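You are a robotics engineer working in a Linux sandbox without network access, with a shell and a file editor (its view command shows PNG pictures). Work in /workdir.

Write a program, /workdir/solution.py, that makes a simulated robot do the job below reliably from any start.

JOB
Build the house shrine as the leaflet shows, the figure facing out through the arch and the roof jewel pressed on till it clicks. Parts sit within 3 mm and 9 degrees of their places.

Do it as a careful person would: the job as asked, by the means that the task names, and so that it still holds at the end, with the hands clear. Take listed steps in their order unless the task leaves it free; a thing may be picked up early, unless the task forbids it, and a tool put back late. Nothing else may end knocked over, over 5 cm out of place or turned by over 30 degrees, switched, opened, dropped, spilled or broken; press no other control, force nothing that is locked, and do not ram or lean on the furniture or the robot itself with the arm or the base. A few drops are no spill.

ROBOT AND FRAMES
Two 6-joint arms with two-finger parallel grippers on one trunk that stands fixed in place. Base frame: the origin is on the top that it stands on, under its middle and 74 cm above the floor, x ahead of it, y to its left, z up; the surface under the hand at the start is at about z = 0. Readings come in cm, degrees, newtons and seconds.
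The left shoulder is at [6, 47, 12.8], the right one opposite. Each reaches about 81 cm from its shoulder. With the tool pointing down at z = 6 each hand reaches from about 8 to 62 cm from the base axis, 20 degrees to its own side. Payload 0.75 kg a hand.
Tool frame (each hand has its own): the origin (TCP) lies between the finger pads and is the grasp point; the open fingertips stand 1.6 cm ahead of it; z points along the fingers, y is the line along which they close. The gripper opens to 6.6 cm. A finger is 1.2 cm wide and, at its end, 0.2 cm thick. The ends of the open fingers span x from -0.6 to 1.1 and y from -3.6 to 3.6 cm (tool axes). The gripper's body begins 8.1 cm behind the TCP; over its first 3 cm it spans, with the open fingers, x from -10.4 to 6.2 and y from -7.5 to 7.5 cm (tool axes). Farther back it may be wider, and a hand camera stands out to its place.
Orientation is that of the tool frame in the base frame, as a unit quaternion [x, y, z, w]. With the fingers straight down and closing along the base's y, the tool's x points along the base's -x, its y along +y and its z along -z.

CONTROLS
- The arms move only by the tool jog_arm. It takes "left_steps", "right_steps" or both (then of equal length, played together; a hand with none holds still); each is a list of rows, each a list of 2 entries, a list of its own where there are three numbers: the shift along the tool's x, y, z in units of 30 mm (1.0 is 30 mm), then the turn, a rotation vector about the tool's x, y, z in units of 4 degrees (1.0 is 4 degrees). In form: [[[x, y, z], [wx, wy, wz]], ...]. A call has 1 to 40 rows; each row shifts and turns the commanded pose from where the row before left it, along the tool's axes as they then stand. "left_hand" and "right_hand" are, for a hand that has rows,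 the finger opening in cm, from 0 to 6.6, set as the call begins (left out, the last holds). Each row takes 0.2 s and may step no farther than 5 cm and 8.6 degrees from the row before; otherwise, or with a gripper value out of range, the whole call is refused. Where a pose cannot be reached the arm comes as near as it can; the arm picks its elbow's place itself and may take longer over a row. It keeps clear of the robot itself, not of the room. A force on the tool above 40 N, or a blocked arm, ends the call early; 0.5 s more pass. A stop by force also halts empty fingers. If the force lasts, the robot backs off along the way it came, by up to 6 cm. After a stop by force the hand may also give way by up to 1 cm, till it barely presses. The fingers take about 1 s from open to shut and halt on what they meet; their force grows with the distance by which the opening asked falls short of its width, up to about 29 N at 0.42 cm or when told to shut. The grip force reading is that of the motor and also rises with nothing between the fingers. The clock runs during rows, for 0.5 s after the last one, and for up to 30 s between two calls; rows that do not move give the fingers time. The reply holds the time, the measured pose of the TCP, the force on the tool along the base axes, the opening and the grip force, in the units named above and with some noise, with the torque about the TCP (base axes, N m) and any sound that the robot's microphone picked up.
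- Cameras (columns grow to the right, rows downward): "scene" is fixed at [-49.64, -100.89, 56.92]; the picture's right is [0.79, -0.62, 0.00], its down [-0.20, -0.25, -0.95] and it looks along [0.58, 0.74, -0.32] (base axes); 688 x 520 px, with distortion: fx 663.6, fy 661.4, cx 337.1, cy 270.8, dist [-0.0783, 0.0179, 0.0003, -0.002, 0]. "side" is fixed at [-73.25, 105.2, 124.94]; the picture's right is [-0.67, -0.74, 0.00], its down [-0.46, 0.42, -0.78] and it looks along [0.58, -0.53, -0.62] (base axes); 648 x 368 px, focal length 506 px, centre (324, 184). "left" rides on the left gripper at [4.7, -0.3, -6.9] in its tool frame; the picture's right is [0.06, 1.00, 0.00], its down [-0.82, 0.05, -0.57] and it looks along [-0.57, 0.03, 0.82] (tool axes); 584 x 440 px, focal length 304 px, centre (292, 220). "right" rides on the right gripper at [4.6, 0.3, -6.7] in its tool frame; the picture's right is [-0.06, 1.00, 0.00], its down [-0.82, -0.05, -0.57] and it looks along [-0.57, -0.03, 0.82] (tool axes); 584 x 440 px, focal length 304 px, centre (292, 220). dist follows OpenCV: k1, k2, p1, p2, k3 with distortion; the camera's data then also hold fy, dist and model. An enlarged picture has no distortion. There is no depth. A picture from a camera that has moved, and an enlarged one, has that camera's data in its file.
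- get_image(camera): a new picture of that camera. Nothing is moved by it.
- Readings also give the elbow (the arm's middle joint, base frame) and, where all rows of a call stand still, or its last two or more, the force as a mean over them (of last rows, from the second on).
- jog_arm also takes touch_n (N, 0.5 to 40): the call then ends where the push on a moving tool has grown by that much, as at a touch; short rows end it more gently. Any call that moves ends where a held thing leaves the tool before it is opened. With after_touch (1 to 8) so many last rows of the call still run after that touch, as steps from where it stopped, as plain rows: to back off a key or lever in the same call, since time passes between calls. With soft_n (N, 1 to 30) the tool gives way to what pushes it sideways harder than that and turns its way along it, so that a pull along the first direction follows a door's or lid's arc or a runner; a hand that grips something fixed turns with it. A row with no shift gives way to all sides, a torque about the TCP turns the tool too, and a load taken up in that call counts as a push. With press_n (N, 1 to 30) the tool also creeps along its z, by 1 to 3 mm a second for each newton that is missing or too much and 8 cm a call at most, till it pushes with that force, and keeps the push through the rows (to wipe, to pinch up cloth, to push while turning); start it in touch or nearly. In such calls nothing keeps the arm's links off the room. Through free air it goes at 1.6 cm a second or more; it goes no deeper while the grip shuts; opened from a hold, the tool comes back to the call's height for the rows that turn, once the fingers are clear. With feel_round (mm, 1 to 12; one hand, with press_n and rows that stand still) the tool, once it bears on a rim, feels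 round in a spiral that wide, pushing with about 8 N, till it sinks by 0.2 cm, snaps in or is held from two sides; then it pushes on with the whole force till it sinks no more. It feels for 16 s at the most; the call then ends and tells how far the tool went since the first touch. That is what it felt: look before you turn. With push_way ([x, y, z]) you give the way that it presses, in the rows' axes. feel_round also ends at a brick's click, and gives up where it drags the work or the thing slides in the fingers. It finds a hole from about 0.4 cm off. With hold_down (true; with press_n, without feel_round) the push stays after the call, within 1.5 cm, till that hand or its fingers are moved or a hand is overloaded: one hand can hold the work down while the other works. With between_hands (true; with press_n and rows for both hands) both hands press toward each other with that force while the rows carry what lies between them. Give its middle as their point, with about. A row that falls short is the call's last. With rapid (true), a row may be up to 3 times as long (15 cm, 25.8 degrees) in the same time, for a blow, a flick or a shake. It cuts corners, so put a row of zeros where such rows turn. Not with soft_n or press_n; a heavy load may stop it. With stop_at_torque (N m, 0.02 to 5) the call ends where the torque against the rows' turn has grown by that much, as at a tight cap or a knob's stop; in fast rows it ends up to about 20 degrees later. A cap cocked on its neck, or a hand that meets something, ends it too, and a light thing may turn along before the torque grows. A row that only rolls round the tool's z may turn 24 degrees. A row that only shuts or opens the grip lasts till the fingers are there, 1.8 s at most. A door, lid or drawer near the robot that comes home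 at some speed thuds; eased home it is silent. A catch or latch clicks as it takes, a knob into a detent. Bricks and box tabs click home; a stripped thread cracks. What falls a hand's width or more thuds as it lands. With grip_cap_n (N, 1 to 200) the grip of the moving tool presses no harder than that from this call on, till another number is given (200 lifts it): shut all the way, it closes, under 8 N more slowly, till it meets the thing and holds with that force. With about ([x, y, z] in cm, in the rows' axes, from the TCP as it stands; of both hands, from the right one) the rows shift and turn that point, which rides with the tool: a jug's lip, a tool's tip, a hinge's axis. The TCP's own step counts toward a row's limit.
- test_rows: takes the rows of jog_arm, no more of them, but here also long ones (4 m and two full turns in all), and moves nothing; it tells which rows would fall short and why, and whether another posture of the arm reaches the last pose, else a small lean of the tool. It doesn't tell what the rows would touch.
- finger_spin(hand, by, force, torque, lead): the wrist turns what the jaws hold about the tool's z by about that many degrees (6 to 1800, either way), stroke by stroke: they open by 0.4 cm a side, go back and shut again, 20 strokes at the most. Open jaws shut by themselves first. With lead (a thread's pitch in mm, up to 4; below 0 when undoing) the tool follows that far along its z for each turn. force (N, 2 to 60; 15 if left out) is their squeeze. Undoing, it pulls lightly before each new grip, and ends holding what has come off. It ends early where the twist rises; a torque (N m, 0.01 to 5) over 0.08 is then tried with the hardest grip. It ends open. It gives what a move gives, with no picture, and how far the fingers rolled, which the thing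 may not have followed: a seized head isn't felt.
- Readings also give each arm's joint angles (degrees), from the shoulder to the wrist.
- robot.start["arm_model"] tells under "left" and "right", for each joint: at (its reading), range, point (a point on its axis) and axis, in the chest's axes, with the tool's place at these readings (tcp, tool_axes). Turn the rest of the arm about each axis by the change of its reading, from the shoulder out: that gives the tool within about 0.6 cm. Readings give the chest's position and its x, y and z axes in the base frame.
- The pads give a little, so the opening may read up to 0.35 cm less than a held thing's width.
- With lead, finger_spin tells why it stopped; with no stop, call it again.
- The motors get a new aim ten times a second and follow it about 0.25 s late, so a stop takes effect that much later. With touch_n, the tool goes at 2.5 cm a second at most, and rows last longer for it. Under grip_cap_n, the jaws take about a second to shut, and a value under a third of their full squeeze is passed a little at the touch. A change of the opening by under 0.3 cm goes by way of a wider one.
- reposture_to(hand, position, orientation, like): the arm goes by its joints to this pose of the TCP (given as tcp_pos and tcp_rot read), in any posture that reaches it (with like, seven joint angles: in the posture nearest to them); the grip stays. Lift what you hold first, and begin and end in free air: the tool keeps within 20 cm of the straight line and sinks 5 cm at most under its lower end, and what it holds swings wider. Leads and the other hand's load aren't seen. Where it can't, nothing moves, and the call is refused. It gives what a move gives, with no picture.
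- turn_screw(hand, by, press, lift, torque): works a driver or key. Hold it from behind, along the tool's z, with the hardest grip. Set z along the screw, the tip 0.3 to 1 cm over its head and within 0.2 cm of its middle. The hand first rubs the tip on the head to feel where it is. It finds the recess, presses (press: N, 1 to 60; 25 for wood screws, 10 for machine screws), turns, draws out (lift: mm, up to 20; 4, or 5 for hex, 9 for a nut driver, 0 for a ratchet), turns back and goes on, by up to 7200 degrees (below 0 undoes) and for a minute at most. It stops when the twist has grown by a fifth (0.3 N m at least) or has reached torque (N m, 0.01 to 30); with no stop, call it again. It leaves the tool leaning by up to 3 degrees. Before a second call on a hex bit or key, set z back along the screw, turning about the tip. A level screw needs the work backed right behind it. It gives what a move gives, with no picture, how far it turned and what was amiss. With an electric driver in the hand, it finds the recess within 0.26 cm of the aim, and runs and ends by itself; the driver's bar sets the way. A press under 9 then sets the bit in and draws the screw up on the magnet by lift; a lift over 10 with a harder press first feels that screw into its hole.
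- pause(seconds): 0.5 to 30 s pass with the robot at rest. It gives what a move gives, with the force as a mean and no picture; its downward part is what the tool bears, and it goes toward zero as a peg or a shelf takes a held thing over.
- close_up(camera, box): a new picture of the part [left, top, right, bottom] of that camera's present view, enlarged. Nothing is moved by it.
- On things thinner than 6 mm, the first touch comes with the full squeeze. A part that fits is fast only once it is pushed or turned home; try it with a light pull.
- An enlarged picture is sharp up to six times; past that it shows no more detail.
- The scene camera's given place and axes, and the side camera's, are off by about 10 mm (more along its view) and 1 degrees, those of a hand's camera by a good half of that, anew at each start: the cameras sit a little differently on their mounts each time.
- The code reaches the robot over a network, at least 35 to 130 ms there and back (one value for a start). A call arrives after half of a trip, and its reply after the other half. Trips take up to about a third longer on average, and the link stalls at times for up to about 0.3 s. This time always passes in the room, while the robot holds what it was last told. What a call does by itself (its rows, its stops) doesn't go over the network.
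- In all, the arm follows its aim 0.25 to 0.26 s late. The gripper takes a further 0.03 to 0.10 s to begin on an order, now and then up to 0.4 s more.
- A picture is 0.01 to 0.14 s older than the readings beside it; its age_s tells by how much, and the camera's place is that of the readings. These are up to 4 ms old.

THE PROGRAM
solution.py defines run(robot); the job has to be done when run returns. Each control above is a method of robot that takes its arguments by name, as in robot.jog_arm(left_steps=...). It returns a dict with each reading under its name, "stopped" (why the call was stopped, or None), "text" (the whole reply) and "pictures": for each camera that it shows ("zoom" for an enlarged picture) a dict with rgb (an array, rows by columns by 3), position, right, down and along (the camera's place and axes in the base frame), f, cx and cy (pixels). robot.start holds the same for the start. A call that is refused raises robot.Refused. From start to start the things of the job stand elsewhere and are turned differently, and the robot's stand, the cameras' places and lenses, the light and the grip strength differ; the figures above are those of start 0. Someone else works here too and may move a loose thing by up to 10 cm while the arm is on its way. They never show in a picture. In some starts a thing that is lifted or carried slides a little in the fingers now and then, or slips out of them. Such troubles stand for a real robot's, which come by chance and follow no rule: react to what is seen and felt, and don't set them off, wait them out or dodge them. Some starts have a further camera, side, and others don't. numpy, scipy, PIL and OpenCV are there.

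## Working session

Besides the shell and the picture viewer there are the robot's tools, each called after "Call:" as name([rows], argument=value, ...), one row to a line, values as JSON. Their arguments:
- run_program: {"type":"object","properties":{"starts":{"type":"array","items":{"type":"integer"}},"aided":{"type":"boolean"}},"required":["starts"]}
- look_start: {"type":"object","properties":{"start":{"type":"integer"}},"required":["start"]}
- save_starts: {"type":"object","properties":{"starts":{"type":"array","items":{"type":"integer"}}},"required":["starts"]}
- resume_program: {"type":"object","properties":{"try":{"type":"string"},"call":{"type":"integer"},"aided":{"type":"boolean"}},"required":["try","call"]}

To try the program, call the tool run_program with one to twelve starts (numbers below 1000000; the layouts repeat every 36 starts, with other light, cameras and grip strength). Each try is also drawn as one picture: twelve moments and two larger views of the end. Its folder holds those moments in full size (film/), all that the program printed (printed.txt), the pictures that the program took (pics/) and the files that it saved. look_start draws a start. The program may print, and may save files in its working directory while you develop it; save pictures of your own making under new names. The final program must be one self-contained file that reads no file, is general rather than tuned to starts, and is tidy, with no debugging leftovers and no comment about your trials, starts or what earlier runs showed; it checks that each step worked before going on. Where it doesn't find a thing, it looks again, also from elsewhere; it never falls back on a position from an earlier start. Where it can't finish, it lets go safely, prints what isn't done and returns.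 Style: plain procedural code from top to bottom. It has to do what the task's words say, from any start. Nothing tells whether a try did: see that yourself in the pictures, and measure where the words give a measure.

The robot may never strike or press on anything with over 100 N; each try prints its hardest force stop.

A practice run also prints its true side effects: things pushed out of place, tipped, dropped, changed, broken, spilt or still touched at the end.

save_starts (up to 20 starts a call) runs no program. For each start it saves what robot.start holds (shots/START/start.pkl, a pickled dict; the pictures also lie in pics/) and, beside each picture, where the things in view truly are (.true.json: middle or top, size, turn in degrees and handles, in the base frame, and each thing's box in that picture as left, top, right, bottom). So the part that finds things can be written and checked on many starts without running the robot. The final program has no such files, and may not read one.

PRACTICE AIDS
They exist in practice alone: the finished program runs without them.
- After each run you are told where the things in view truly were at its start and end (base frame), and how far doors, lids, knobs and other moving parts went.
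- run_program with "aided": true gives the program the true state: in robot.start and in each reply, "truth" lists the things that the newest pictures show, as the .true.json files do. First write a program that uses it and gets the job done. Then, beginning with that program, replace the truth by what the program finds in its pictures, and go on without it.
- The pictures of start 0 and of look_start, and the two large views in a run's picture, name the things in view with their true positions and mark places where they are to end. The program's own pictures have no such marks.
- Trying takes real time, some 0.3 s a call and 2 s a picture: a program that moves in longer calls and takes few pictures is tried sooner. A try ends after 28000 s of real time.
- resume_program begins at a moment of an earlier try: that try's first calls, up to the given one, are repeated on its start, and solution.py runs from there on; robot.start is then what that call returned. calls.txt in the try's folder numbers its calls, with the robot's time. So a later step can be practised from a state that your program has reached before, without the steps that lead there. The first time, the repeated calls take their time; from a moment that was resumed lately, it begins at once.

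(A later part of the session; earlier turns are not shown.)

```bash
cd /workdir; cat src/g_find.py
```

```text
# ---------------------------------------------------------------- finding things

CELL = 0.5
GRID_X, GRID_Y, GRID_Z = np.arange(-12, 80, CELL), np.arange(-68, 76, CELL), np.arange(CELL / 2, 15, CELL)
GROUND = np.stack(np.meshgrid(GRID_X, GRID_Y, [0.5], indexing='ij'), -1)[:, :, 0]
LEANING = pose(R=rot('y', 29))
# The turns at which each kind is sought.
TURNS = dict(base=range(0, 360, 10), leaflet=range(-12, 13, 3), rack=range(0, 360, 6), holder=range(0, 180, 6),
             roof=range(0, 90, 10), ceiling=range(0, 90, 10))
# The turns that look much alike from afar, and are told apart from near.
SPINS = dict(base=(0, 180), rack=(0, 180), holder=(0, 180), figure=range(0, 360, 20), lotus=range(0, 90, 12), roof=range(0, 90, 10))
SEEN = set()
LARGE = ['leaflet', 'rack', 'holder', 'roof', 'ceiling']
SMALL = ['figure', 'candlestick 1', 'candlestick 2', 'bowl', 'lotus', 'lid', 'jewel']


def known(but=()):
    return [(SHAPES[kind_of(name)], T) for name, T in THINGS.items() if name not in but]


def usable(view, scene=()):
    """Where the picture shows neither the fingers nor the other arm nor the scene's things."""
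    mask = np.ones(view['img'].shape[:2], np.float32)
    for model, T in view['hand'] + list(scene):
        for piece in model:
            points = apply(T, piece['points'])
            if np.max((points - view['T'][:3, 3]) @ view['T'][:3, 2]) > 3:
                hull = cv2.convexHull(np.clip(project(view, points), -2e4, 2e4).astype(np.int32))
                cv2.fillConvexPoly(mask, hull, 0)
                cv2.polylines(mask, [hull], True, 0, 7)
    balls = np.concatenate(arm_balls(other(view['arm']), view['partner'], hand_balls(WIDE)) + (FIXED_BALLS,))
    depth = (balls[:, :3] - view['T'][:3, 3]) @ view['T'][:3, 2]
    for ball, far in zip(balls, depth):
        if far > ball[3] + 3:
            cv2.circle(mask, [int(v) for v in project(view, ball[:3])], int(ball[3] * view['f'] / far) + 2, 0, -1)
    return mask


def volume(views, scene=(), heights=GRID_Z):
    """For each cell over the table the mean of the tints that the views show there, and how well the table is seen."""
    total = np.zeros((len(heights), len(GRID_X), len(GRID_Y), 4), np.float32)
    seen = np.zeros(total.shape[:3], np.float32)
    for view in views:
        mask, R = usable(view, scene), view['T'][:3, :3]
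        image = tints(view, 1.0) * mask[..., None]
        lens = np.array([[view['f'], 0, view['c'][0] - 0.5], [0, view['f'], view['c'][1] - 0.5], [0, 0, 1]]) @ R.T
        depth = np.float32((GROUND - view['T'][:3, 3]) @ R[:, 2])
        for k, z in enumerate(heights):
            warp = lens @ np.c_[(0, CELL, 0), (CELL, 0, 0), (GRID_X[0], GRID_Y[0], z) - view['T'][:3, 3]]
            far = depth + np.float32((z - 0.5) * R[2, 2])
            weight = (far > 5) * (45 / np.maximum(far, 45)) ** 3
            how = dict(dsize=depth.shape[::-1], flags=cv2.INTER_LINEAR | cv2.WARP_INVERSE_MAP)
            total[k] += cv2.warpPerspective(image, warp, **how) * weight[..., None]
            seen[k] += cv2.warpPerspective(mask, warp, **how) * weight
    return np.moveaxis(total / (seen[..., None] + 0.3), 3, 0).copy(), seen[0]


def whole(name, but=()):
    """The model of a thing together with all that stands in it."""
    return SHAPES[kind_of(name)] + joined((SHAPES[kind_of(part)], T) for part, T in STORED.get(name, {}).items() if part not in but)


def probes(name):
    """Points on a thing's surface and points beside it, each with a tint and a weight."""
    if name == 'leaflet':
        inner = apply(LEANING, list(product([0], range(-20, 21, 4), (0.5, 1.5))) + list(product([0], (-20.3, 20.3), range(1, 12))))
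        outer = np.r_[list(product((-1, -2), range(-20, 21, 4), [0])), apply(LEANING, list(product([0], (-22.3, 22.3), range(1, 12))))]
        return np.r_[inner, outer], np.full(88, 3), np.repeat((1, -1), 44) / 44
    model, found = whole(name), []
    corners = np.concatenate([piece['points'] for piece in model])
    centre, size = (corners.min(0) + corners.max(0)) / 2, norm(np.ptp(corners, axis=0))
    pixels = np.random.default_rng(0).uniform(-0.5, 0.5, (500, 2)) * size
    for azimuth in range(20, 360, 45):
        back = rot('z', azimuth) @ rot('y', -40)
        view = dict(T=pose(centre + back[:, 0] * 200, back @ rot('y', -90)), f=200.0, c=np.zeros(2))
        depth, owner, stuff, normal = cast(view, pixels, [(model, np.eye(4))])
        points = view['T'][:3, 3] + rays(view, pixels) * depth[:, None]
        found.append(np.c_[points, normal, KINDS[stuff]][owner == 0])
    found = np.concatenate(found)
    points, tint, weights = [], [], []
    for t in range(3):
        alike = found[(found[:, 6] == t) & (found[:, 2] < GRID_Z[-1])]
        sides = alike[np.abs(alike[:, 5]) < 0.9]
        for part, depth, sign in ((alike, -0.2, 1), (sides, 1.1, -0.8)):
            part = part[::1 + len(part) // 70]
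            points.append(part[:, :3] + depth * (part[:, 3:6] if sign > 0 else unit(part[:, 3:6] * (1, 1, 0))))
            tint += [t] * len(part)
            weights += [sign * np.sqrt(len(alike) / len(found)) / max(len(part), 1)] * len(part)
    return np.concatenate(points), tint, weights


def peaks(cells, name, allowed=True):
    """The likeliest upright place of a thing in a volume, with its score."""
    points, tint, weights = probes(name)
    pad = 48
    cells = np.pad(cells, ((0, 0), (0, 0), (pad, pad), (pad, pad)))
    best, best_yaw = np.full(GROUND.shape[:2], -1, np.float32), np.zeros(GROUND.shape[:2])
    for yaw in TURNS.get(name, [0]):
        at = np.round(points @ rot('z', yaw).T / CELL + (pad, pad, -0.5)).astype(int)
        score = np.zeros_like(best)
        for (i, j, k), t, weight in zip(np.clip(at, 0, (2 * pad, 2 * pad, len(GRID_Z) - 1)), tint, weights):
            score += np.float32(weight) * cells[t, k, i:i + len(GRID_X), j:j + len(GRID_Y)]
        best_yaw[score > best] = yaw
        best = np.maximum(best, score)
    i, j = np.unravel_index(np.where(allowed, best, -1).argmax(), best.shape)
    return float(best[i, j]), flat(GRID_X[i], GRID_Y[j], 0, best_yaw[i, j])


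def free_ground(but=()):
    """The cells of the table within reach that nothing known stands on."""
    cells, space = GROUND.reshape(-1, 3), obstacles('left', but, partner=False)
    near = np.min([np.linalg.norm(cells - SHOULDER[h], axis=1) for h in SIDE], axis=0)
    free = (box_distance(cells, space) > 1) & (near < 70) & (near > 16) & (np.hypot(cells[:, 0], cells[:, 1]) > 8)
    if 'leaflet' in THINGS:
        local = apply(inv(THINGS['leaflet']), cells)
        free &= ((local[:, 0] < 0) | (np.abs(local[:, 1]) > 21)) & (cells[:, 0] < ROOM['wall'])
    return (free & (cells[:, 0] > 2) & (np.abs(cells[:, 1]) < 56)).reshape(GROUND.shape[:2])


def put(name, T):
    """Note where a thing is, with all that stands in it."""
    THINGS[name] = T
    for part, inside in STORED.get(name, {}).items():
        THINGS[part] = T @ inside


def forget(name):
    for part in [name] + list(STORED.get(name, {})):
        THINGS.pop(part, None)


def bounds(name, T, margin=0.0):
    """The corners of a box round a thing and all that stands in it."""
    points = np.concatenate([block_corners(kind_of(name))] + [
        apply(inside, block_corners(kind_of(part))) for part, inside in STORED.get(name, {}).items()])
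    low, high = points.min(0) - (margin, margin, 0), np.minimum(points.max(0), 25 if name != 'leaflet' else (25, 25, 12)) + margin
    return apply(T, list(product(*zip(low, high))))


def watch(points, zoom=True, **wishes):
    """A picture of the points by whichever free hand gets a view of them, or None."""
    hands = sorted((h for h in SIDE if not ARM[h]['held']), key=lambda h: norm(np.mean(points, axis=0) - SHOULDER[h]))
    for h, make_way in product(hands, (False, True)):
        if make_way and not ARM[other(h)]['held']:
            park(other(h))
        if face(h, points, **wishes):
            return look(h, points if zoom else None)
    return None


def cover(views, times, interest):
    """Add views till the table has been seen so many times wherever it is of interest."""
    interest = interest * free_ground()
    for _ in range(8):
        need = interest * np.clip(1 - volume(views, known(), [1.0])[1] / times, 0, 1)
        need = need * cv2.GaussianBlur(need, (0, 0), 5 / CELL)
        if need.max() < 0.2:
            break
        target = GROUND[np.unravel_index(need.argmax(), need.shape)]
        near = np.linalg.norm(GROUND - target, axis=2) < 12
        points = GROUND[near & (need > 0.2 * need.max())]
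        eyes = [v['T'][:3, 3] for v in views[-3:]]
        view = watch(points[::1 + len(points) // 30], False, far=(30, 44), rise=(45, 85), unlike=eyes)
        views += [view] if view else []
        interest = np.where(near, interest * 0.8, interest)


def examine(name, T):
    """Look from near at what may be the thing. Gives the pictures, and its pose if it is."""
    kind, views, points, family = kind_of(name), [], bounds(name, T, 1.0), [name] + list(STORED.get(name, {}))
    size = norm(np.ptp(points, axis=0))
    for rise in ((50, 75), (30, 55), (30, 70))[:3 if kind == 'figure' else 2]:
        view = watch(points, far=(18 + 0.5 * size, 30 + 0.6 * size), rise=rise, skip=family, unlike=[v['T'][:3, 3] for v in views])
        views += [view] if view else []
    if not views:
        return views, None
    doubt = spread((0.6, 0.6, 0.1), (0.3, 0.3, 3))
    found = recognise(views, whole(name), T, doubt, SPINS.get(kind, [0]), known(family))
    print('  examined', name, np.round(found['T'][:3, 3], 2), round(yaw_of(found['T']), 1), len(views), 'share %.2f suits %.2f' % (found['share'], found['suits']))
    least = -1 if name == 'leaflet' else 0.1 if found['share'] > 0.8 else 0.2 if name in ('roof', 'base') else 0.3
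    return views, found['T'] if found['share'] > 0.5 + 0.05 * (name in SMALL) and found['suits'] > least else None


def seek(names, views, near=None):
    """Find things on the table, round a place if one is given; their likeliest places are examined from near."""
    interest = np.ones(GROUND.shape[:2]) if near is None else np.exp(-(np.linalg.norm(GROUND - near, axis=2) / 20) ** 4)
    refused = []
    for attempt in range(6):
        missing = [name for name in names if name not in THINGS]
        if not missing:
            break
        ROOM['floor'] = min(max(bounds(name, np.eye(4))[:, 2].max() for name in missing + [n for n in SMALL if n not in SEEN]), 25)
        cover(views, 2 + attempt, interest if attempt < 3 else np.ones_like(interest))
        cells, _ = volume(views, known())
        for name in missing:
            allowed = free_ground() & (interest > 0.3 * (attempt < 3))
            for kind, place in refused:
                allowed &= (kind != kind_of(name)) | (np.linalg.norm(GROUND - place, axis=2) > 2)
            score, T = peaks(cells, name, allowed)
            print(name, 'peak %.2f' % score, T[:2, 3], LINK['reply']['time_s'], len(views))
            if score > 0.12:
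                closer, found = examine(name, T @ LEANING if name == 'leaflet' else T)
                views += closer
                if found is None:
                    refused.append((kind_of(name), T[:3, 3]))
                else:
                    put(name, found)
                    SEEN.add(name)
                    if name == 'leaflet':
                        ROOM['wall'] = found[0, 3] + 17
    ROOM['floor'] = 2.0
    missing = [name for name in names if name not in THINGS]
    if missing:
        raise Trouble('not found: ' + ', '.join(missing))
```

```bash
cd /workdir; cat src/a_geom.py src/b_kin.py src/d_models.py src/e_arm.py
```

```text
import re
from collections import namedtuple
from itertools import product

import cv2
import numpy as np
from scipy.linalg import block_diag
from scipy.sparse.csgraph import dijkstra
from scipy.spatial import ConvexHull
from scipy.spatial.distance import cdist
from scipy.spatial.transform import Rotation


# ---------------------------------------------------------------- poses (4x4, cm)

def pose(p=(0, 0, 0), R=None):
    T = np.eye(4)
    T[:3, 3] = p
    if R is not None:
        T[:3, :3] = R
    return T


def rot(axis, degrees):
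    return Rotation.from_euler(axis, degrees, degrees=True).as_matrix()


def from_vec(v):
    return cv2.Rodrigues(np.asarray(v, float))[0]


def to_vec(R):
    return Rotation.from_matrix(R).as_rotvec()


def flat(x, y, z=0.0, yaw=0.0):
    return pose((x, y, z), rot('z', yaw))


def inv(T):
    return pose(-T[:3, :3].T @ T[:3, 3], T[:3, :3].T)


def apply(T, points):
    return np.asarray(points, float) @ T[:3, :3].T + T[:3, 3]


def nudge(T, step):
    """The pose shifted by step[:3] and turned about its origin by step[3:] (outer axes)."""
    return pose(T[:3, 3] + step[:3], from_vec(step[3:]) @ T[:3, :3])


def moved(T, shift):
    return pose(shift) @ T


def raised(T, height):
    return moved(T, (0, 0, height))


def between(A, B):
    """The step that nudges A onto B."""
    return np.r_[B[:3, 3] - A[:3, 3], to_vec(B[:3, :3] @ A[:3, :3].T)]


def yaw_of(T):
    return np.degrees(np.arctan2(T[1, 0] - T[0, 1], T[0, 0] + T[1, 1]))


def level(T):
    return flat(T[0, 3], T[1, 3], 0, yaw_of(T))


def lean_of(T):
    return np.degrees(np.arccos(np.clip(T[2, 2], -1, 1)))


def wrap(degrees, period=360.0):
    return (degrees + period / 2) % period - period / 2


def unit(v):
    v = np.asarray(v, float)
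    return v / (np.linalg.norm(v, axis=-1, keepdims=True) + 1e-12)


def norm(v):
    return float(np.linalg.norm(v))


# ---------------------------------------------------------------- convex solids

def solid(points, stuff, creases=True):
    """A convex piece of one material: its planes, and its edges with the faces beside them."""
    points = np.asarray(points, float)
    hull = ConvexHull(points)
    planes, face = np.unique(np.round(hull.equations, 5) + 0.0, axis=0, return_inverse=True)
    face = face.ravel()
    edges = []
    for i, triangle in enumerate(hull.simplices):
        for k, j in enumerate(hull.neighbors[i]):
            if i < j and planes[face[i], :3] @ planes[face[j], :3] < 0.9999:
                edges.append((triangle[(k + 1) % 3], triangle[(k + 2) % 3], face[i], face[j]))
    edges = np.array(edges)
    bend = np.sum(planes[edges[:, 2], :3] * planes[edges[:, 3], :3], axis=1)
    return dict(points=points, planes=planes, edges=edges, stuff=stuff, sharp=(bend < 0.6) & creases, round=False)


def stack(levels, stuff, x=0.0, y=0.0, creases=True):
    """A rectangular piece from its (half width, half depth, height) levels."""
    return solid([(x + i * a, y + j * b, z) for a, b, z in levels for i in (-1, 1) for j in (-1, 1)], stuff, creases)


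def box(a, b, z0, z1, stuff, x=0.0, y=0.0, creases=True):
    return stack([(a, b, z0), (a, b, z1)], stuff, x, y, creases)


def turned(profile, stuff, x=0.0, y=0.0, squash=1.0, creases=False):
    """A round piece from its (radius, height) profile."""
    angles = np.arange(24) * np.pi / 12
    points = [(x + r * np.cos(a), y + squash * r * np.sin(a), z) for r, z in profile for a in angles]
    return dict(solid(points, stuff, creases), round=(x, y, squash) == (0, 0, 1))


def sheet(outline, half, stuff, creases=True):
    """A plate in the x-z plane from the right half of its outline."""
    return solid([(i * x, j * half, z) for x, z in outline for i in (-1, 1) for j in (-1, 1)], stuff, creases)


def joined(parts):
    """One model from several, each with its pose."""
    return [dict(piece, points=apply(T, piece['points']), planes=piece['planes'] @ inv(T), round=False) for model, T in parts for piece in model]


# ---------------------------------------------------------------- arm kinematics (degrees)

SIDE = dict(left=1.0, right=-1.0)
SHOULDER = {h: np.array([6.0, 47.0 * s, 12.8]) for h, s in SIDE.items()}
UPPER, CRANK, FORE, HAND = 30.0, 5.955, 30.0, 19.98
JOINTS = [0, 1, 3, 4, 5, 6]
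LOWEST = np.array([-170, -95, 26, -170, 12, -171.0])
HIGHEST = np.array([170, 66, 165, 170, 122, 171.0])


def turn_y(a):
    c, s = np.cos(a), np.sin(a)
    return np.array([[c, 0, s], [0, 1, 0], [-s, 0, c]])


def turn_z(a):
    c, s = np.cos(a), np.sin(a)
    return np.array([[c, -s, 0], [s, c, 0], [0, 0, 1]])


def chain(h, q):
    """The tool's pose, and each joint's axis and a point on it."""
    a, sign = np.radians(q), -SIDE[h]
    R0 = turn_z(sign * a[0])
    R1 = R0 @ turn_y(a[1])
    R2 = R1 @ turn_y(a[2])
    R3 = R2 @ turn_z(sign * a[3])
    R4 = R3 @ turn_y(a[4])
    elbow = SHOULDER[h] + R1 @ (CRANK, 0, UPPER)
    wrist = elbow + R2[:, 2] * FORE
    axes = np.array([sign * R0[:, 2], R0[:, 1], R0[:, 1], sign * R2[:, 2], R3[:, 1], sign * R4[:, 2]])
    points = np.array([SHOULDER[h], SHOULDER[h], elbow, wrist, wrist, wrist])
    return pose(wrist + R4[:, 2] * HAND, R4 @ turn_z(sign * a[5])), axes, points


def forward(h, q):
    return chain(h, q)[0]


def jacobian(h, q):
    """The tool's shift (cm) and turn (radians) for one degree of each joint."""
    T, axes, points = chain(h, q)
    return np.radians(np.vstack([np.cross(axes, T[:3, 3] - points).T, axes.T]))


def inverse(h, T):
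    """Joint angles for a tool pose, or for an array of them; the elbow comes out straight where a pose is too far."""
    x, y, z = np.moveaxis(T[..., :3, 3] - HAND * T[..., :3, 2] - SHOULDER[h], -1, 0)
    upper, crank, sign = np.hypot(UPPER, CRANK), np.arctan2(CRANK, UPPER), -SIDE[h]
    bend = np.arccos(np.clip((x * x + y * y + z * z - upper ** 2 - FORE ** 2) / (2 * upper * FORE), -1, 1))
    lift = np.arctan2(np.hypot(x, y), z) - np.arctan2(FORE * np.sin(bend), upper + FORE * np.cos(bend))
    waist, (a, b, c) = np.arctan2(y, x), np.moveaxis(T[..., :3, :3], (-2, -1), (0, 1))
    a, b = np.cos(waist) * a + np.sin(waist) * b, np.cos(waist) * b - np.sin(waist) * a
    a, c = np.cos(lift + bend) * a - np.sin(lift + bend) * c, np.sin(lift + bend) * a + np.cos(lift + bend) * c
    return np.degrees(np.stack([sign * waist, lift - crank, bend + crank, sign * np.arctan2(b[2], a[2]),
                                np.arccos(np.clip(c[2], -1, 1)), sign * np.arctan2(c[1], -c[0])], -1))


def aim(yaw, tilt=0.0):
    """Fingers down, the camera facing yaw; tilt swings the fingertips that way."""
    return turn_z(np.radians(yaw)) @ turn_y(np.radians(180.0 - tilt))


# ---------------------------------------------------------------- shapes of the gripper and of the kit

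def fingers(gap, whole=True):
    """The fingers in the tool frame; their tapered ends alone, or with the part next to the camera."""
    pieces = []
    for s in (-1, 1):
        ends = [(x, s * (gap / 2 + y), 1.6) for x in (-0.223, 0.77) for y in (0.0, 0.165)]
        ends += [(x, s * (gap / 2 + y), -3.0) for x in (-1.787, 1.721) for y in (0.412, 2.075)]
        pieces.append(solid(ends, 'black', False))
        if whole:
            roots = [(x, s * (gap / 2 + y), z) for x0, x1, y0, y1, z in
                     ((-1.8, 1.7, 0.4, 2.1, -2.9), (-2.6, 2.45, 0.45, 2.5, -4.2), (-2.6, 2.45, 0.5, 2.9, -5.6))
                     for x in (x0, x1) for y in (y0, y1)]
            pieces.append(solid(roots, 'black', False))
    return pieces


def pit(a, b, z, x=0.0, y=0.0):
    return box(a, b, z - 0.004, z + 0.004, 'pit', x, y)


def peg(a, top, z0, z1, z2, x=0.0, y=0.0):
    return stack([(a, a, z0), (a, a, z1), (top, top, z2)], 'tan', x, y)


def limb(a, b, radius, stuff):
    """A rod with round ends."""
    ball = unit([(i, j, k) for i in (-1, 0, 1) for j in (-1, 0, 1) for k in (-1, 0, 1) if i or j or k]) * radius
    return solid(np.r_[ball + a, ball + b], stuff, False)


def eave(i, j):
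    """An upturned corner of the roof."""
    points = [(8.2, 8.2, 0.6), (8.2, 8.2, 1.45), (5, 5, 0), (5, 5, 1.65), (8.13, 5, 0), (5, 8.13, 0), (8.13, 5, 0.75), (5, 8.13, 0.75)]
    return solid(np.array(points) * (i, j, 1), 'slate', False)


DECK, PEG = 2.4, 2.7
CORNERS = [(-1, 1), (1, 1), (-1, -1), (1, -1)]
LEAF = [(1.35, 1.27), (2.54, 3.9), (2.78, 6.1), (2.36, 7.9), (1.5, 9.3), (0.07, 11.2)]
PANEL = [(3.7, 0), (3.95, 0.25), (3.95, 11.55), (3.7, 11.8)]
SHAPES = dict(
    base=[box(7.5, 9.8, 0, 1.15, 'black'), box(7.1, 9.4, 1.15, DECK, 'red'), pit(1.03, 0.28, DECK, 0, 5.7), peg(0.47, 0.33, DECK, 3.1, 3.3, 0, PEG)]
    + [pit(0.53, 0.53, DECK, 4.5 * i, 3 + 4.5 * j) for i, j in CORNERS]
    + [turned([(r, DECK - 0.004), (r, DECK + 0.004)], 'pit', x, -6.9) for r, x in ((1.25, -5), (1.35, 0), (1.25, 5))],
    halo=[solid([(i * a * share, j * b, z) for a, z in LEAF for share, b in ((1, 0.15), (0.55, 0.21)) for i, j in CORNERS], 'gold', False),
          box(1.28, 0.32, 1, 1.27, 'gold'), stack([(0.88, 0.13, 0), (0.98, 0.23, 0.1), (0.98, 0.23, 1)], 'gold')],
    lotus=[turned([(1.8, 0), (1.8, 0.3)], 'gold'), turned([(1.8, 0.3), (2.2, 0.84), (2.11, 1.7)], 'gold', creases=True), peg(0.39, 0.27, 1.7, 2.38, 2.6)],
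    figure=[turned(profile, 'robe', squash=0.8) for profile in (
        [(1.6, 0), (1.4, 2)], [(1.4, 2), (1.55, 3.9), (1.43, 5.03), (0.82, 5.66)], [(0.85, 5.6), (0.89, 6.37), (0.68, 7.02), (0.2, 7.43)])]
    + [box(0.14, 0.1, 0.55, 3.3, 'gold', 0, -1.25, False), turned([(0.15, 5.7), (0.44, 6.0), (0.44, 6.57), (0.15, 6.92)], 'tan', 0, -0.53, 0.75)]
    + [limb(a, (1.35 * s, -0.82, 3.36), 0.37, 'robe') for s in (-1, 1) for a in ((1.2 * s, -0.32, 4.7), (0, -1.46, 3.88))],
    post=[box(0.2875, 0.2875, 1, 13, 'red', 0.6125 * i, 0.6125 * j) for i, j in CORNERS]
    + [box(0.5, 0.5, 1, 13, 'red'), peg(0.35, 0.15, 13, 13.55, 14), peg(0.48, 0.36, 1, 0.25, 0)],
    plain=[sheet(PANEL, 0.25, 'brown')], lattice=[sheet(PANEL, 0.25, 'tan')],
    arch=[solid([(s * x, y, z) for x, z in PANEL + [(2.75, 0), (2.75, 11.8)] for y in (-0.25, 0.25)], 'gold') for s in (-1, 1)]
    + [box(2.75, 0.25, 0, 0.85, 'gold'), box(2.75, 0.25, 10.3, 11.8, 'gold')],
    bowl=[turned([(1.19, 0), (1.29, 0.1), (1.29, 0.8)], 'brown'), turned([(1.46, 2.796), (1.46, 2.804)], 'black'),
          turned([(1.29, 0.8), (1.9, 1.3), (2.0, 1.7), (2.0, 2.6), (1.91, 2.8)], 'brown')],
    candlestick=[turned([(1.11, 0), (1.19, 0.08), (1.19, 0.87), (0.59, 1.28)], 'brown'), turned([(0.59, 1.28), (0.59, 3.55)], 'brown'),
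                 turned([(0.59, 2.97), (0.78, 3.29), (0.59, 3.55)], 'brown'), turned([(0.59, 3.55), (0.99, 4.09), (0.99, 4.34)], 'brown'),
                 turned([(0.49, 4.34), (0.49, 6.19), (0.1, 6.4)], 'red')],
    lid=[turned([(1.3, 0), (1.4, 0.1), (1.4, 0.62)], 'gold'), turned([(1.9, 0.62), (1.9, 0.89), (1.34, 1.38), (0.62, 1.7)], 'gold'),
         turned([(0.62, 1.7), (0.62, 2.63), (0.29, 2.91)], 'gold')],
    ceiling=[stack([(5.6, 5.6, 0), (6.2, 6.2, 0.6), (6.2, 6.2, 1)], 'red'), peg(1.5, 1.3, 1, 2.15, 2.4)]
    + [pit(0.4, 0.4, z, 4.5 * i, 4.5 * j) for i, j in CORNERS for z in (0, 1)],
    roof=[stack([(a, b, 0), (a, b, 0.72), (min(a, 4.7), min(b, 4.7), 1.8)], 'slate', creases=False) for a, b in ((8.13, 5), (5, 8.13))]
    + [stack([(4.7, 4.7, 1.8), (1.68, 1.68, 3.8)], 'slate', creases=False), box(1.68, 1.68, 3.8, 5.12, 'gold'),
       turned([(0.26, 5.12), (0.26, 5.85), (0.16, 6.0)], 'gold')] + [eave(i, j) for i, j in CORNERS],
    jewel=[turned([(0.8, 0), (0.8, 0.3)], 'gold'), turned([(0.8, 0.3), (1.05, 0.8), (1.14, 1.4), (1.0, 2.0), (0.5, 2.6), (0.07, 3.3)], 'gold')],
    rack=[box(4.63, 10.76, 0, 1.8, 'tan')], holder=[box(9.85, 2.9, 0, 2, 'tan')], leaflet=[box(0.05, 21.07, 0, 30.1, 'paper')])

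# Rough solids for keeping clear: half width, half depth, bottom, top, corner radius.
BLOCKS = dict(
    base=[(7.5, 9.8, 0, DECK, 0)], halo=[(2.75, 0.25, 1, 8.5, 0), (1.4, 0.2, 0, 11.2, 0)], lotus=[(2.2, 2.2, 0, 1.7, 2.2), (0.4, 0.4, 0, 2.6, 0)],
    figure=[(1.7, 1.5, 0, 5.6, 1.2), (0.9, 0.9, 0, 7.4, 0.9)], post=[(0.9, 0.9, 1, 13, 0), (0.4, 0.4, 0, 14, 0)],
    plain=[(3.95, 0.25, 0, 11.8, 0)], lattice=[(3.95, 0.25, 0, 11.8, 0)], arch=[(3.95, 0.25, 0, 11.8, 0)],
    bowl=[(2, 2, 0, 2.8, 2)], candlestick=[(1.2, 1.2, 0, 1.2, 1.2), (1, 1, 0, 4.4, 1), (0.5, 0.5, 0, 6.4, 0.5)],
    lid=[(1.9, 1.9, 0, 1.4, 1.9), (0.65, 0.65, 0, 3, 0.65)], ceiling=[(6.2, 6.2, 0, 1, 0), (1.5, 1.5, 0, 2.4, 0)],
    roof=[(8.2, 8.2, 0, 1.5, 0), (4, 4, 0, 3, 0), (1.7, 1.7, 0, 5.1, 0), (0.3, 0.3, 0, 6, 0.3)], jewel=[(1.15, 1.15, 0, 3.3, 1.15)],
    rack=[(4.7, 10.8, 0, 1.8, 0)], holder=[(9.9, 2.9, 0, 2, 0)], leaflet=[(0.3, 21.2, 0, 30.2, 0)])

# How the parts stand in the rack, in the holder and on the base.
STORED = dict(
    rack={'halo': flat(0, -8.92, 1), 'plain': flat(0, -4.38, 0.6), 'lattice 1': flat(0, 0.03, 0.6), 'arch': flat(0, 4.43, 0.6),
          'lattice 2': flat(0, 8.84, 0.6)},
    holder={'post %d' % (n + 1): flat(5 * n - 7.5, 0, 1) for n in range(4)}, base={})


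# ---------------------------------------------------------------- moving the arms and taking pictures

NOMINAL = {h: SHOULDER[h].copy() for h in SIDE}
BAND = np.array([0.15, 0.7, 0.3, 0.12, 0.2, 0.12])  # degrees by which friction makes each joint lag
WIDE = 6.6
DETAIL = 30.0  # pixels to a cm in enlarged pictures
ARM = {h: dict(offset=np.zeros(6), skew=np.eye(4), held=None, white=None) for h in SIDE}
LINK = dict(robot=None, reply=None, clicked=False)


class Trouble(Exception):
    """A step did not go as planned."""


def other(h):
    return 'right' if h == 'left' else 'left'


def slack(h, q):
    """Degrees to the nearest end of the joint ranges that the program uses."""
    read = q - ARM[h]['offset']
    return np.minimum(read - LOWEST, HIGHEST - read).min(-1)


def read_pose(reply, h):
    return pose(reply[h + '_tcp_pos'], Rotation.from_quat(reply[h + '_tcp_rot']).as_matrix())


def listen(reply):
    """Note whether the jewel's catch was last heard to take, or to let go."""
    for sound in re.findall('click|snap|pop', ' '.join(re.findall('heard:.*', reply.get('text', '')))):
        LINK['clicked'] = sound != 'pop' and 'roof' in STORED['base']
    return reply


def take_in(reply):
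    LINK['reply'] = listen(reply)
    for h, arm in ARM.items():
        arm['q'] = inverse(h, moved(read_pose(reply, h), SHOULDER[h] - NOMINAL[h])) + arm['offset']
        arm['gap'] = reply[h + '_finger_gap']
        arm['tool'] = forward(h, arm['q'])


def connect(robot):
    LINK['robot'] = robot
    take_in(robot.start)
    for h, arm in ARM.items():
        picture = robot.start['pictures'][h]
        axes = Rotation.from_matrix(np.c_[picture['right'], picture['down'], picture['along']]).as_matrix()
        arm['mount'] = inv(arm['tool']) @ pose(picture['position'], axes)
        arm['lens'] = dict(f=picture['f'], c=np.array([picture['cx'], picture['cy']]), size=np.array(picture['rgb'].shape[1::-1]))
        arm['command'] = arm['q'].copy()


def play(h, commands, rest=2, **options):
    """Play joint commands as rows, then rest for some rows. Tells whether the arm could take them all."""
    arm, path = ARM[h], [ARM[h]['command']]
    for q in commands:
        step = between(forward(h, path[-1]), forward(h, q))
        path += list(np.linspace(path[-1], q, 2 + int(max(norm(step[:3]) / 4.6, np.degrees(norm(step[3:])) / 7.9)))[1:])
    poses = [forward(h, q - arm['offset']) for q in path]
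    steps = [inv(a) @ b for a, b in zip(poses, poses[1:])] + [np.eye(4)] * rest
    rows = [[(s[:3, 3] / 3).tolist(), (np.degrees(to_vec(s[:3, :3])) / 4).tolist()] for s in steps]
    for first in range(0, len(rows), 40):
        try:
            take_in(LINK['robot'].jog_arm(**{h + '_steps': rows[first:first + 40]}, **options))
        except LINK['robot'].Refused as refusal:
            raise Trouble('a move of the %s arm was refused: %s' % (h, refusal))
        stopped, short = LINK['reply']['stopped'], 'out of reach' in LINK['reply']['text']
        arm['command'] = arm['q'].copy() if stopped or short else path[min(first + 40, len(path) - 1)]
        if stopped:
            raise Trouble('the %s arm was stopped: %s' % (h, stopped))
        if short:
            return False
    return True


def led(h, path):
    """Commands for a path that run ahead of it by each joint's friction."""
    arm = ARM[h]
    lead, commands = np.clip(arm['command'] - arm['q'], -BAND, BAND), []
    for a, b in zip([arm['q']] + list(path), path):
        lead = np.clip(lead + 4 * (b - a), -BAND, BAND)
        commands.append(b + lead)
    return commands


def paced(h, path, pace):
    """The rows of a path of joint angles, speeding up and slowing down gently; pace is the share of full speed."""
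    path = np.array(path)
    fine = np.concatenate([np.linspace(a, b, 2 + int(np.abs(b - a).max() / 3))[:-1] for a, b in zip(path, path[1:])] + [path[-1:]])
    poses = [forward(h, q) for q in fine]
    steps = np.array([between(a, b) for a, b in zip(poses, poses[1:])])
    cost = np.max([np.linalg.norm(steps[:, :3], axis=1) / 4.0, np.degrees(np.linalg.norm(steps[:, 3:], axis=1)) / 7.2,
                   np.abs(np.diff(fine, axis=0)).max(1) / 9], axis=0) / pace
    along = np.r_[0, np.cumsum(cost)]
    count = int(np.ceil(along[-1])) + 2
    speed = np.minimum(np.minimum(np.arange(1, count + 1), np.arange(count, 0, -1)) / 3, 1)
    at = np.cumsum(speed) / speed.sum() * along[-1]
    return list(np.array([np.interp(at, along, joint) for joint in fine.T]).T)


def follow(h, legs, rest=2, pace=1.0):
    """Run through legs of joint angles in free air, one after another; where the arm comes to rest corrects the account of its command.
    Tells whether it has got to the end."""
    arm, rows = ARM[h], []
    for leg in legs:
        rows += paced(h, [rows[-1] if rows else arm['q']] + list(leg), pace)
    arrived = play(h, led(h, rows) + rows[-1:] * 2, max(rest - 1, 0))
    arm['command'] = arm['command'] + 0.35 * (arm['q'] - arm['command'])
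    return arrived


def straight(h, A, B):
    """Joint angles along the straight way from one tool pose to another."""
    step = between(A, B)
    count = 1 + int(max(norm(step[:3]), np.degrees(norm(step[3:])) / 3))
    return [inverse(h, nudge(A, step * (i + 1) / count)) for i in range(count)]


def set_gap(h, gap, rest=4):
    play(h, [], rest, **{h + '_hand': float(gap)})


def whiteness(image):
    """The colour of the grey table."""
    a = image[::3, ::3].reshape(-1, 3).astype(np.float32)
    grey = (np.ptp(a, axis=1) < 0.3 * a.mean(1)) & (a.mean(1) > 70) & (a.mean(1) < 200)
    return np.median(a[grey], axis=0) if grey.sum() > 500 else np.float32(COLOURS['table'])


def camera(h, q=None):
    arm = ARM[h]
    return dict(arm['lens'], T=(arm['tool'] if q is None else forward(h, q)) @ arm['mount'])


def look(h, points=None):
    """A picture of the hand's camera, enlarged round the points if there are any."""
    arm, picture = ARM[h], None
    if points is not None:
        size, far = arm['lens']['size'], norm(np.mean(points, axis=0) - camera(h)['T'][:3, 3])
        uv = np.clip(project(camera(h), points), 0, size)
        half = size * max(np.max((np.ptp(uv, axis=0) + 16) / size), arm['lens']['f'] / (DETAIL * far), 0.2) / 2
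        if half[0] < 0.46 * size[0]:
            middle = np.clip((uv.min(0) + uv.max(0)) / 2, half, size - half)
            box_ = [int(round(v)) for v in np.r_[middle - half, middle + half]]
            picture = listen(LINK['robot'].close_up(camera=h, box=box_))['pictures']['zoom']
    if picture is None:
        picture = listen(LINK['robot'].get_image(camera=h))['pictures'][h]
    image = picture['rgb']
    return dict(camera(h), f=picture['f'], c=np.array([picture['cx'], picture['cy']]), img=image, layers={}, arm=h,
                read=arm['q'] - arm['offset'], gap=arm['gap'], hand=[(fingers(arm['gap']), arm['tool'])], partner=ARM[other(h)]['q'].copy(),
                white=whiteness(image) if arm['white'] is None else arm['white'])
```

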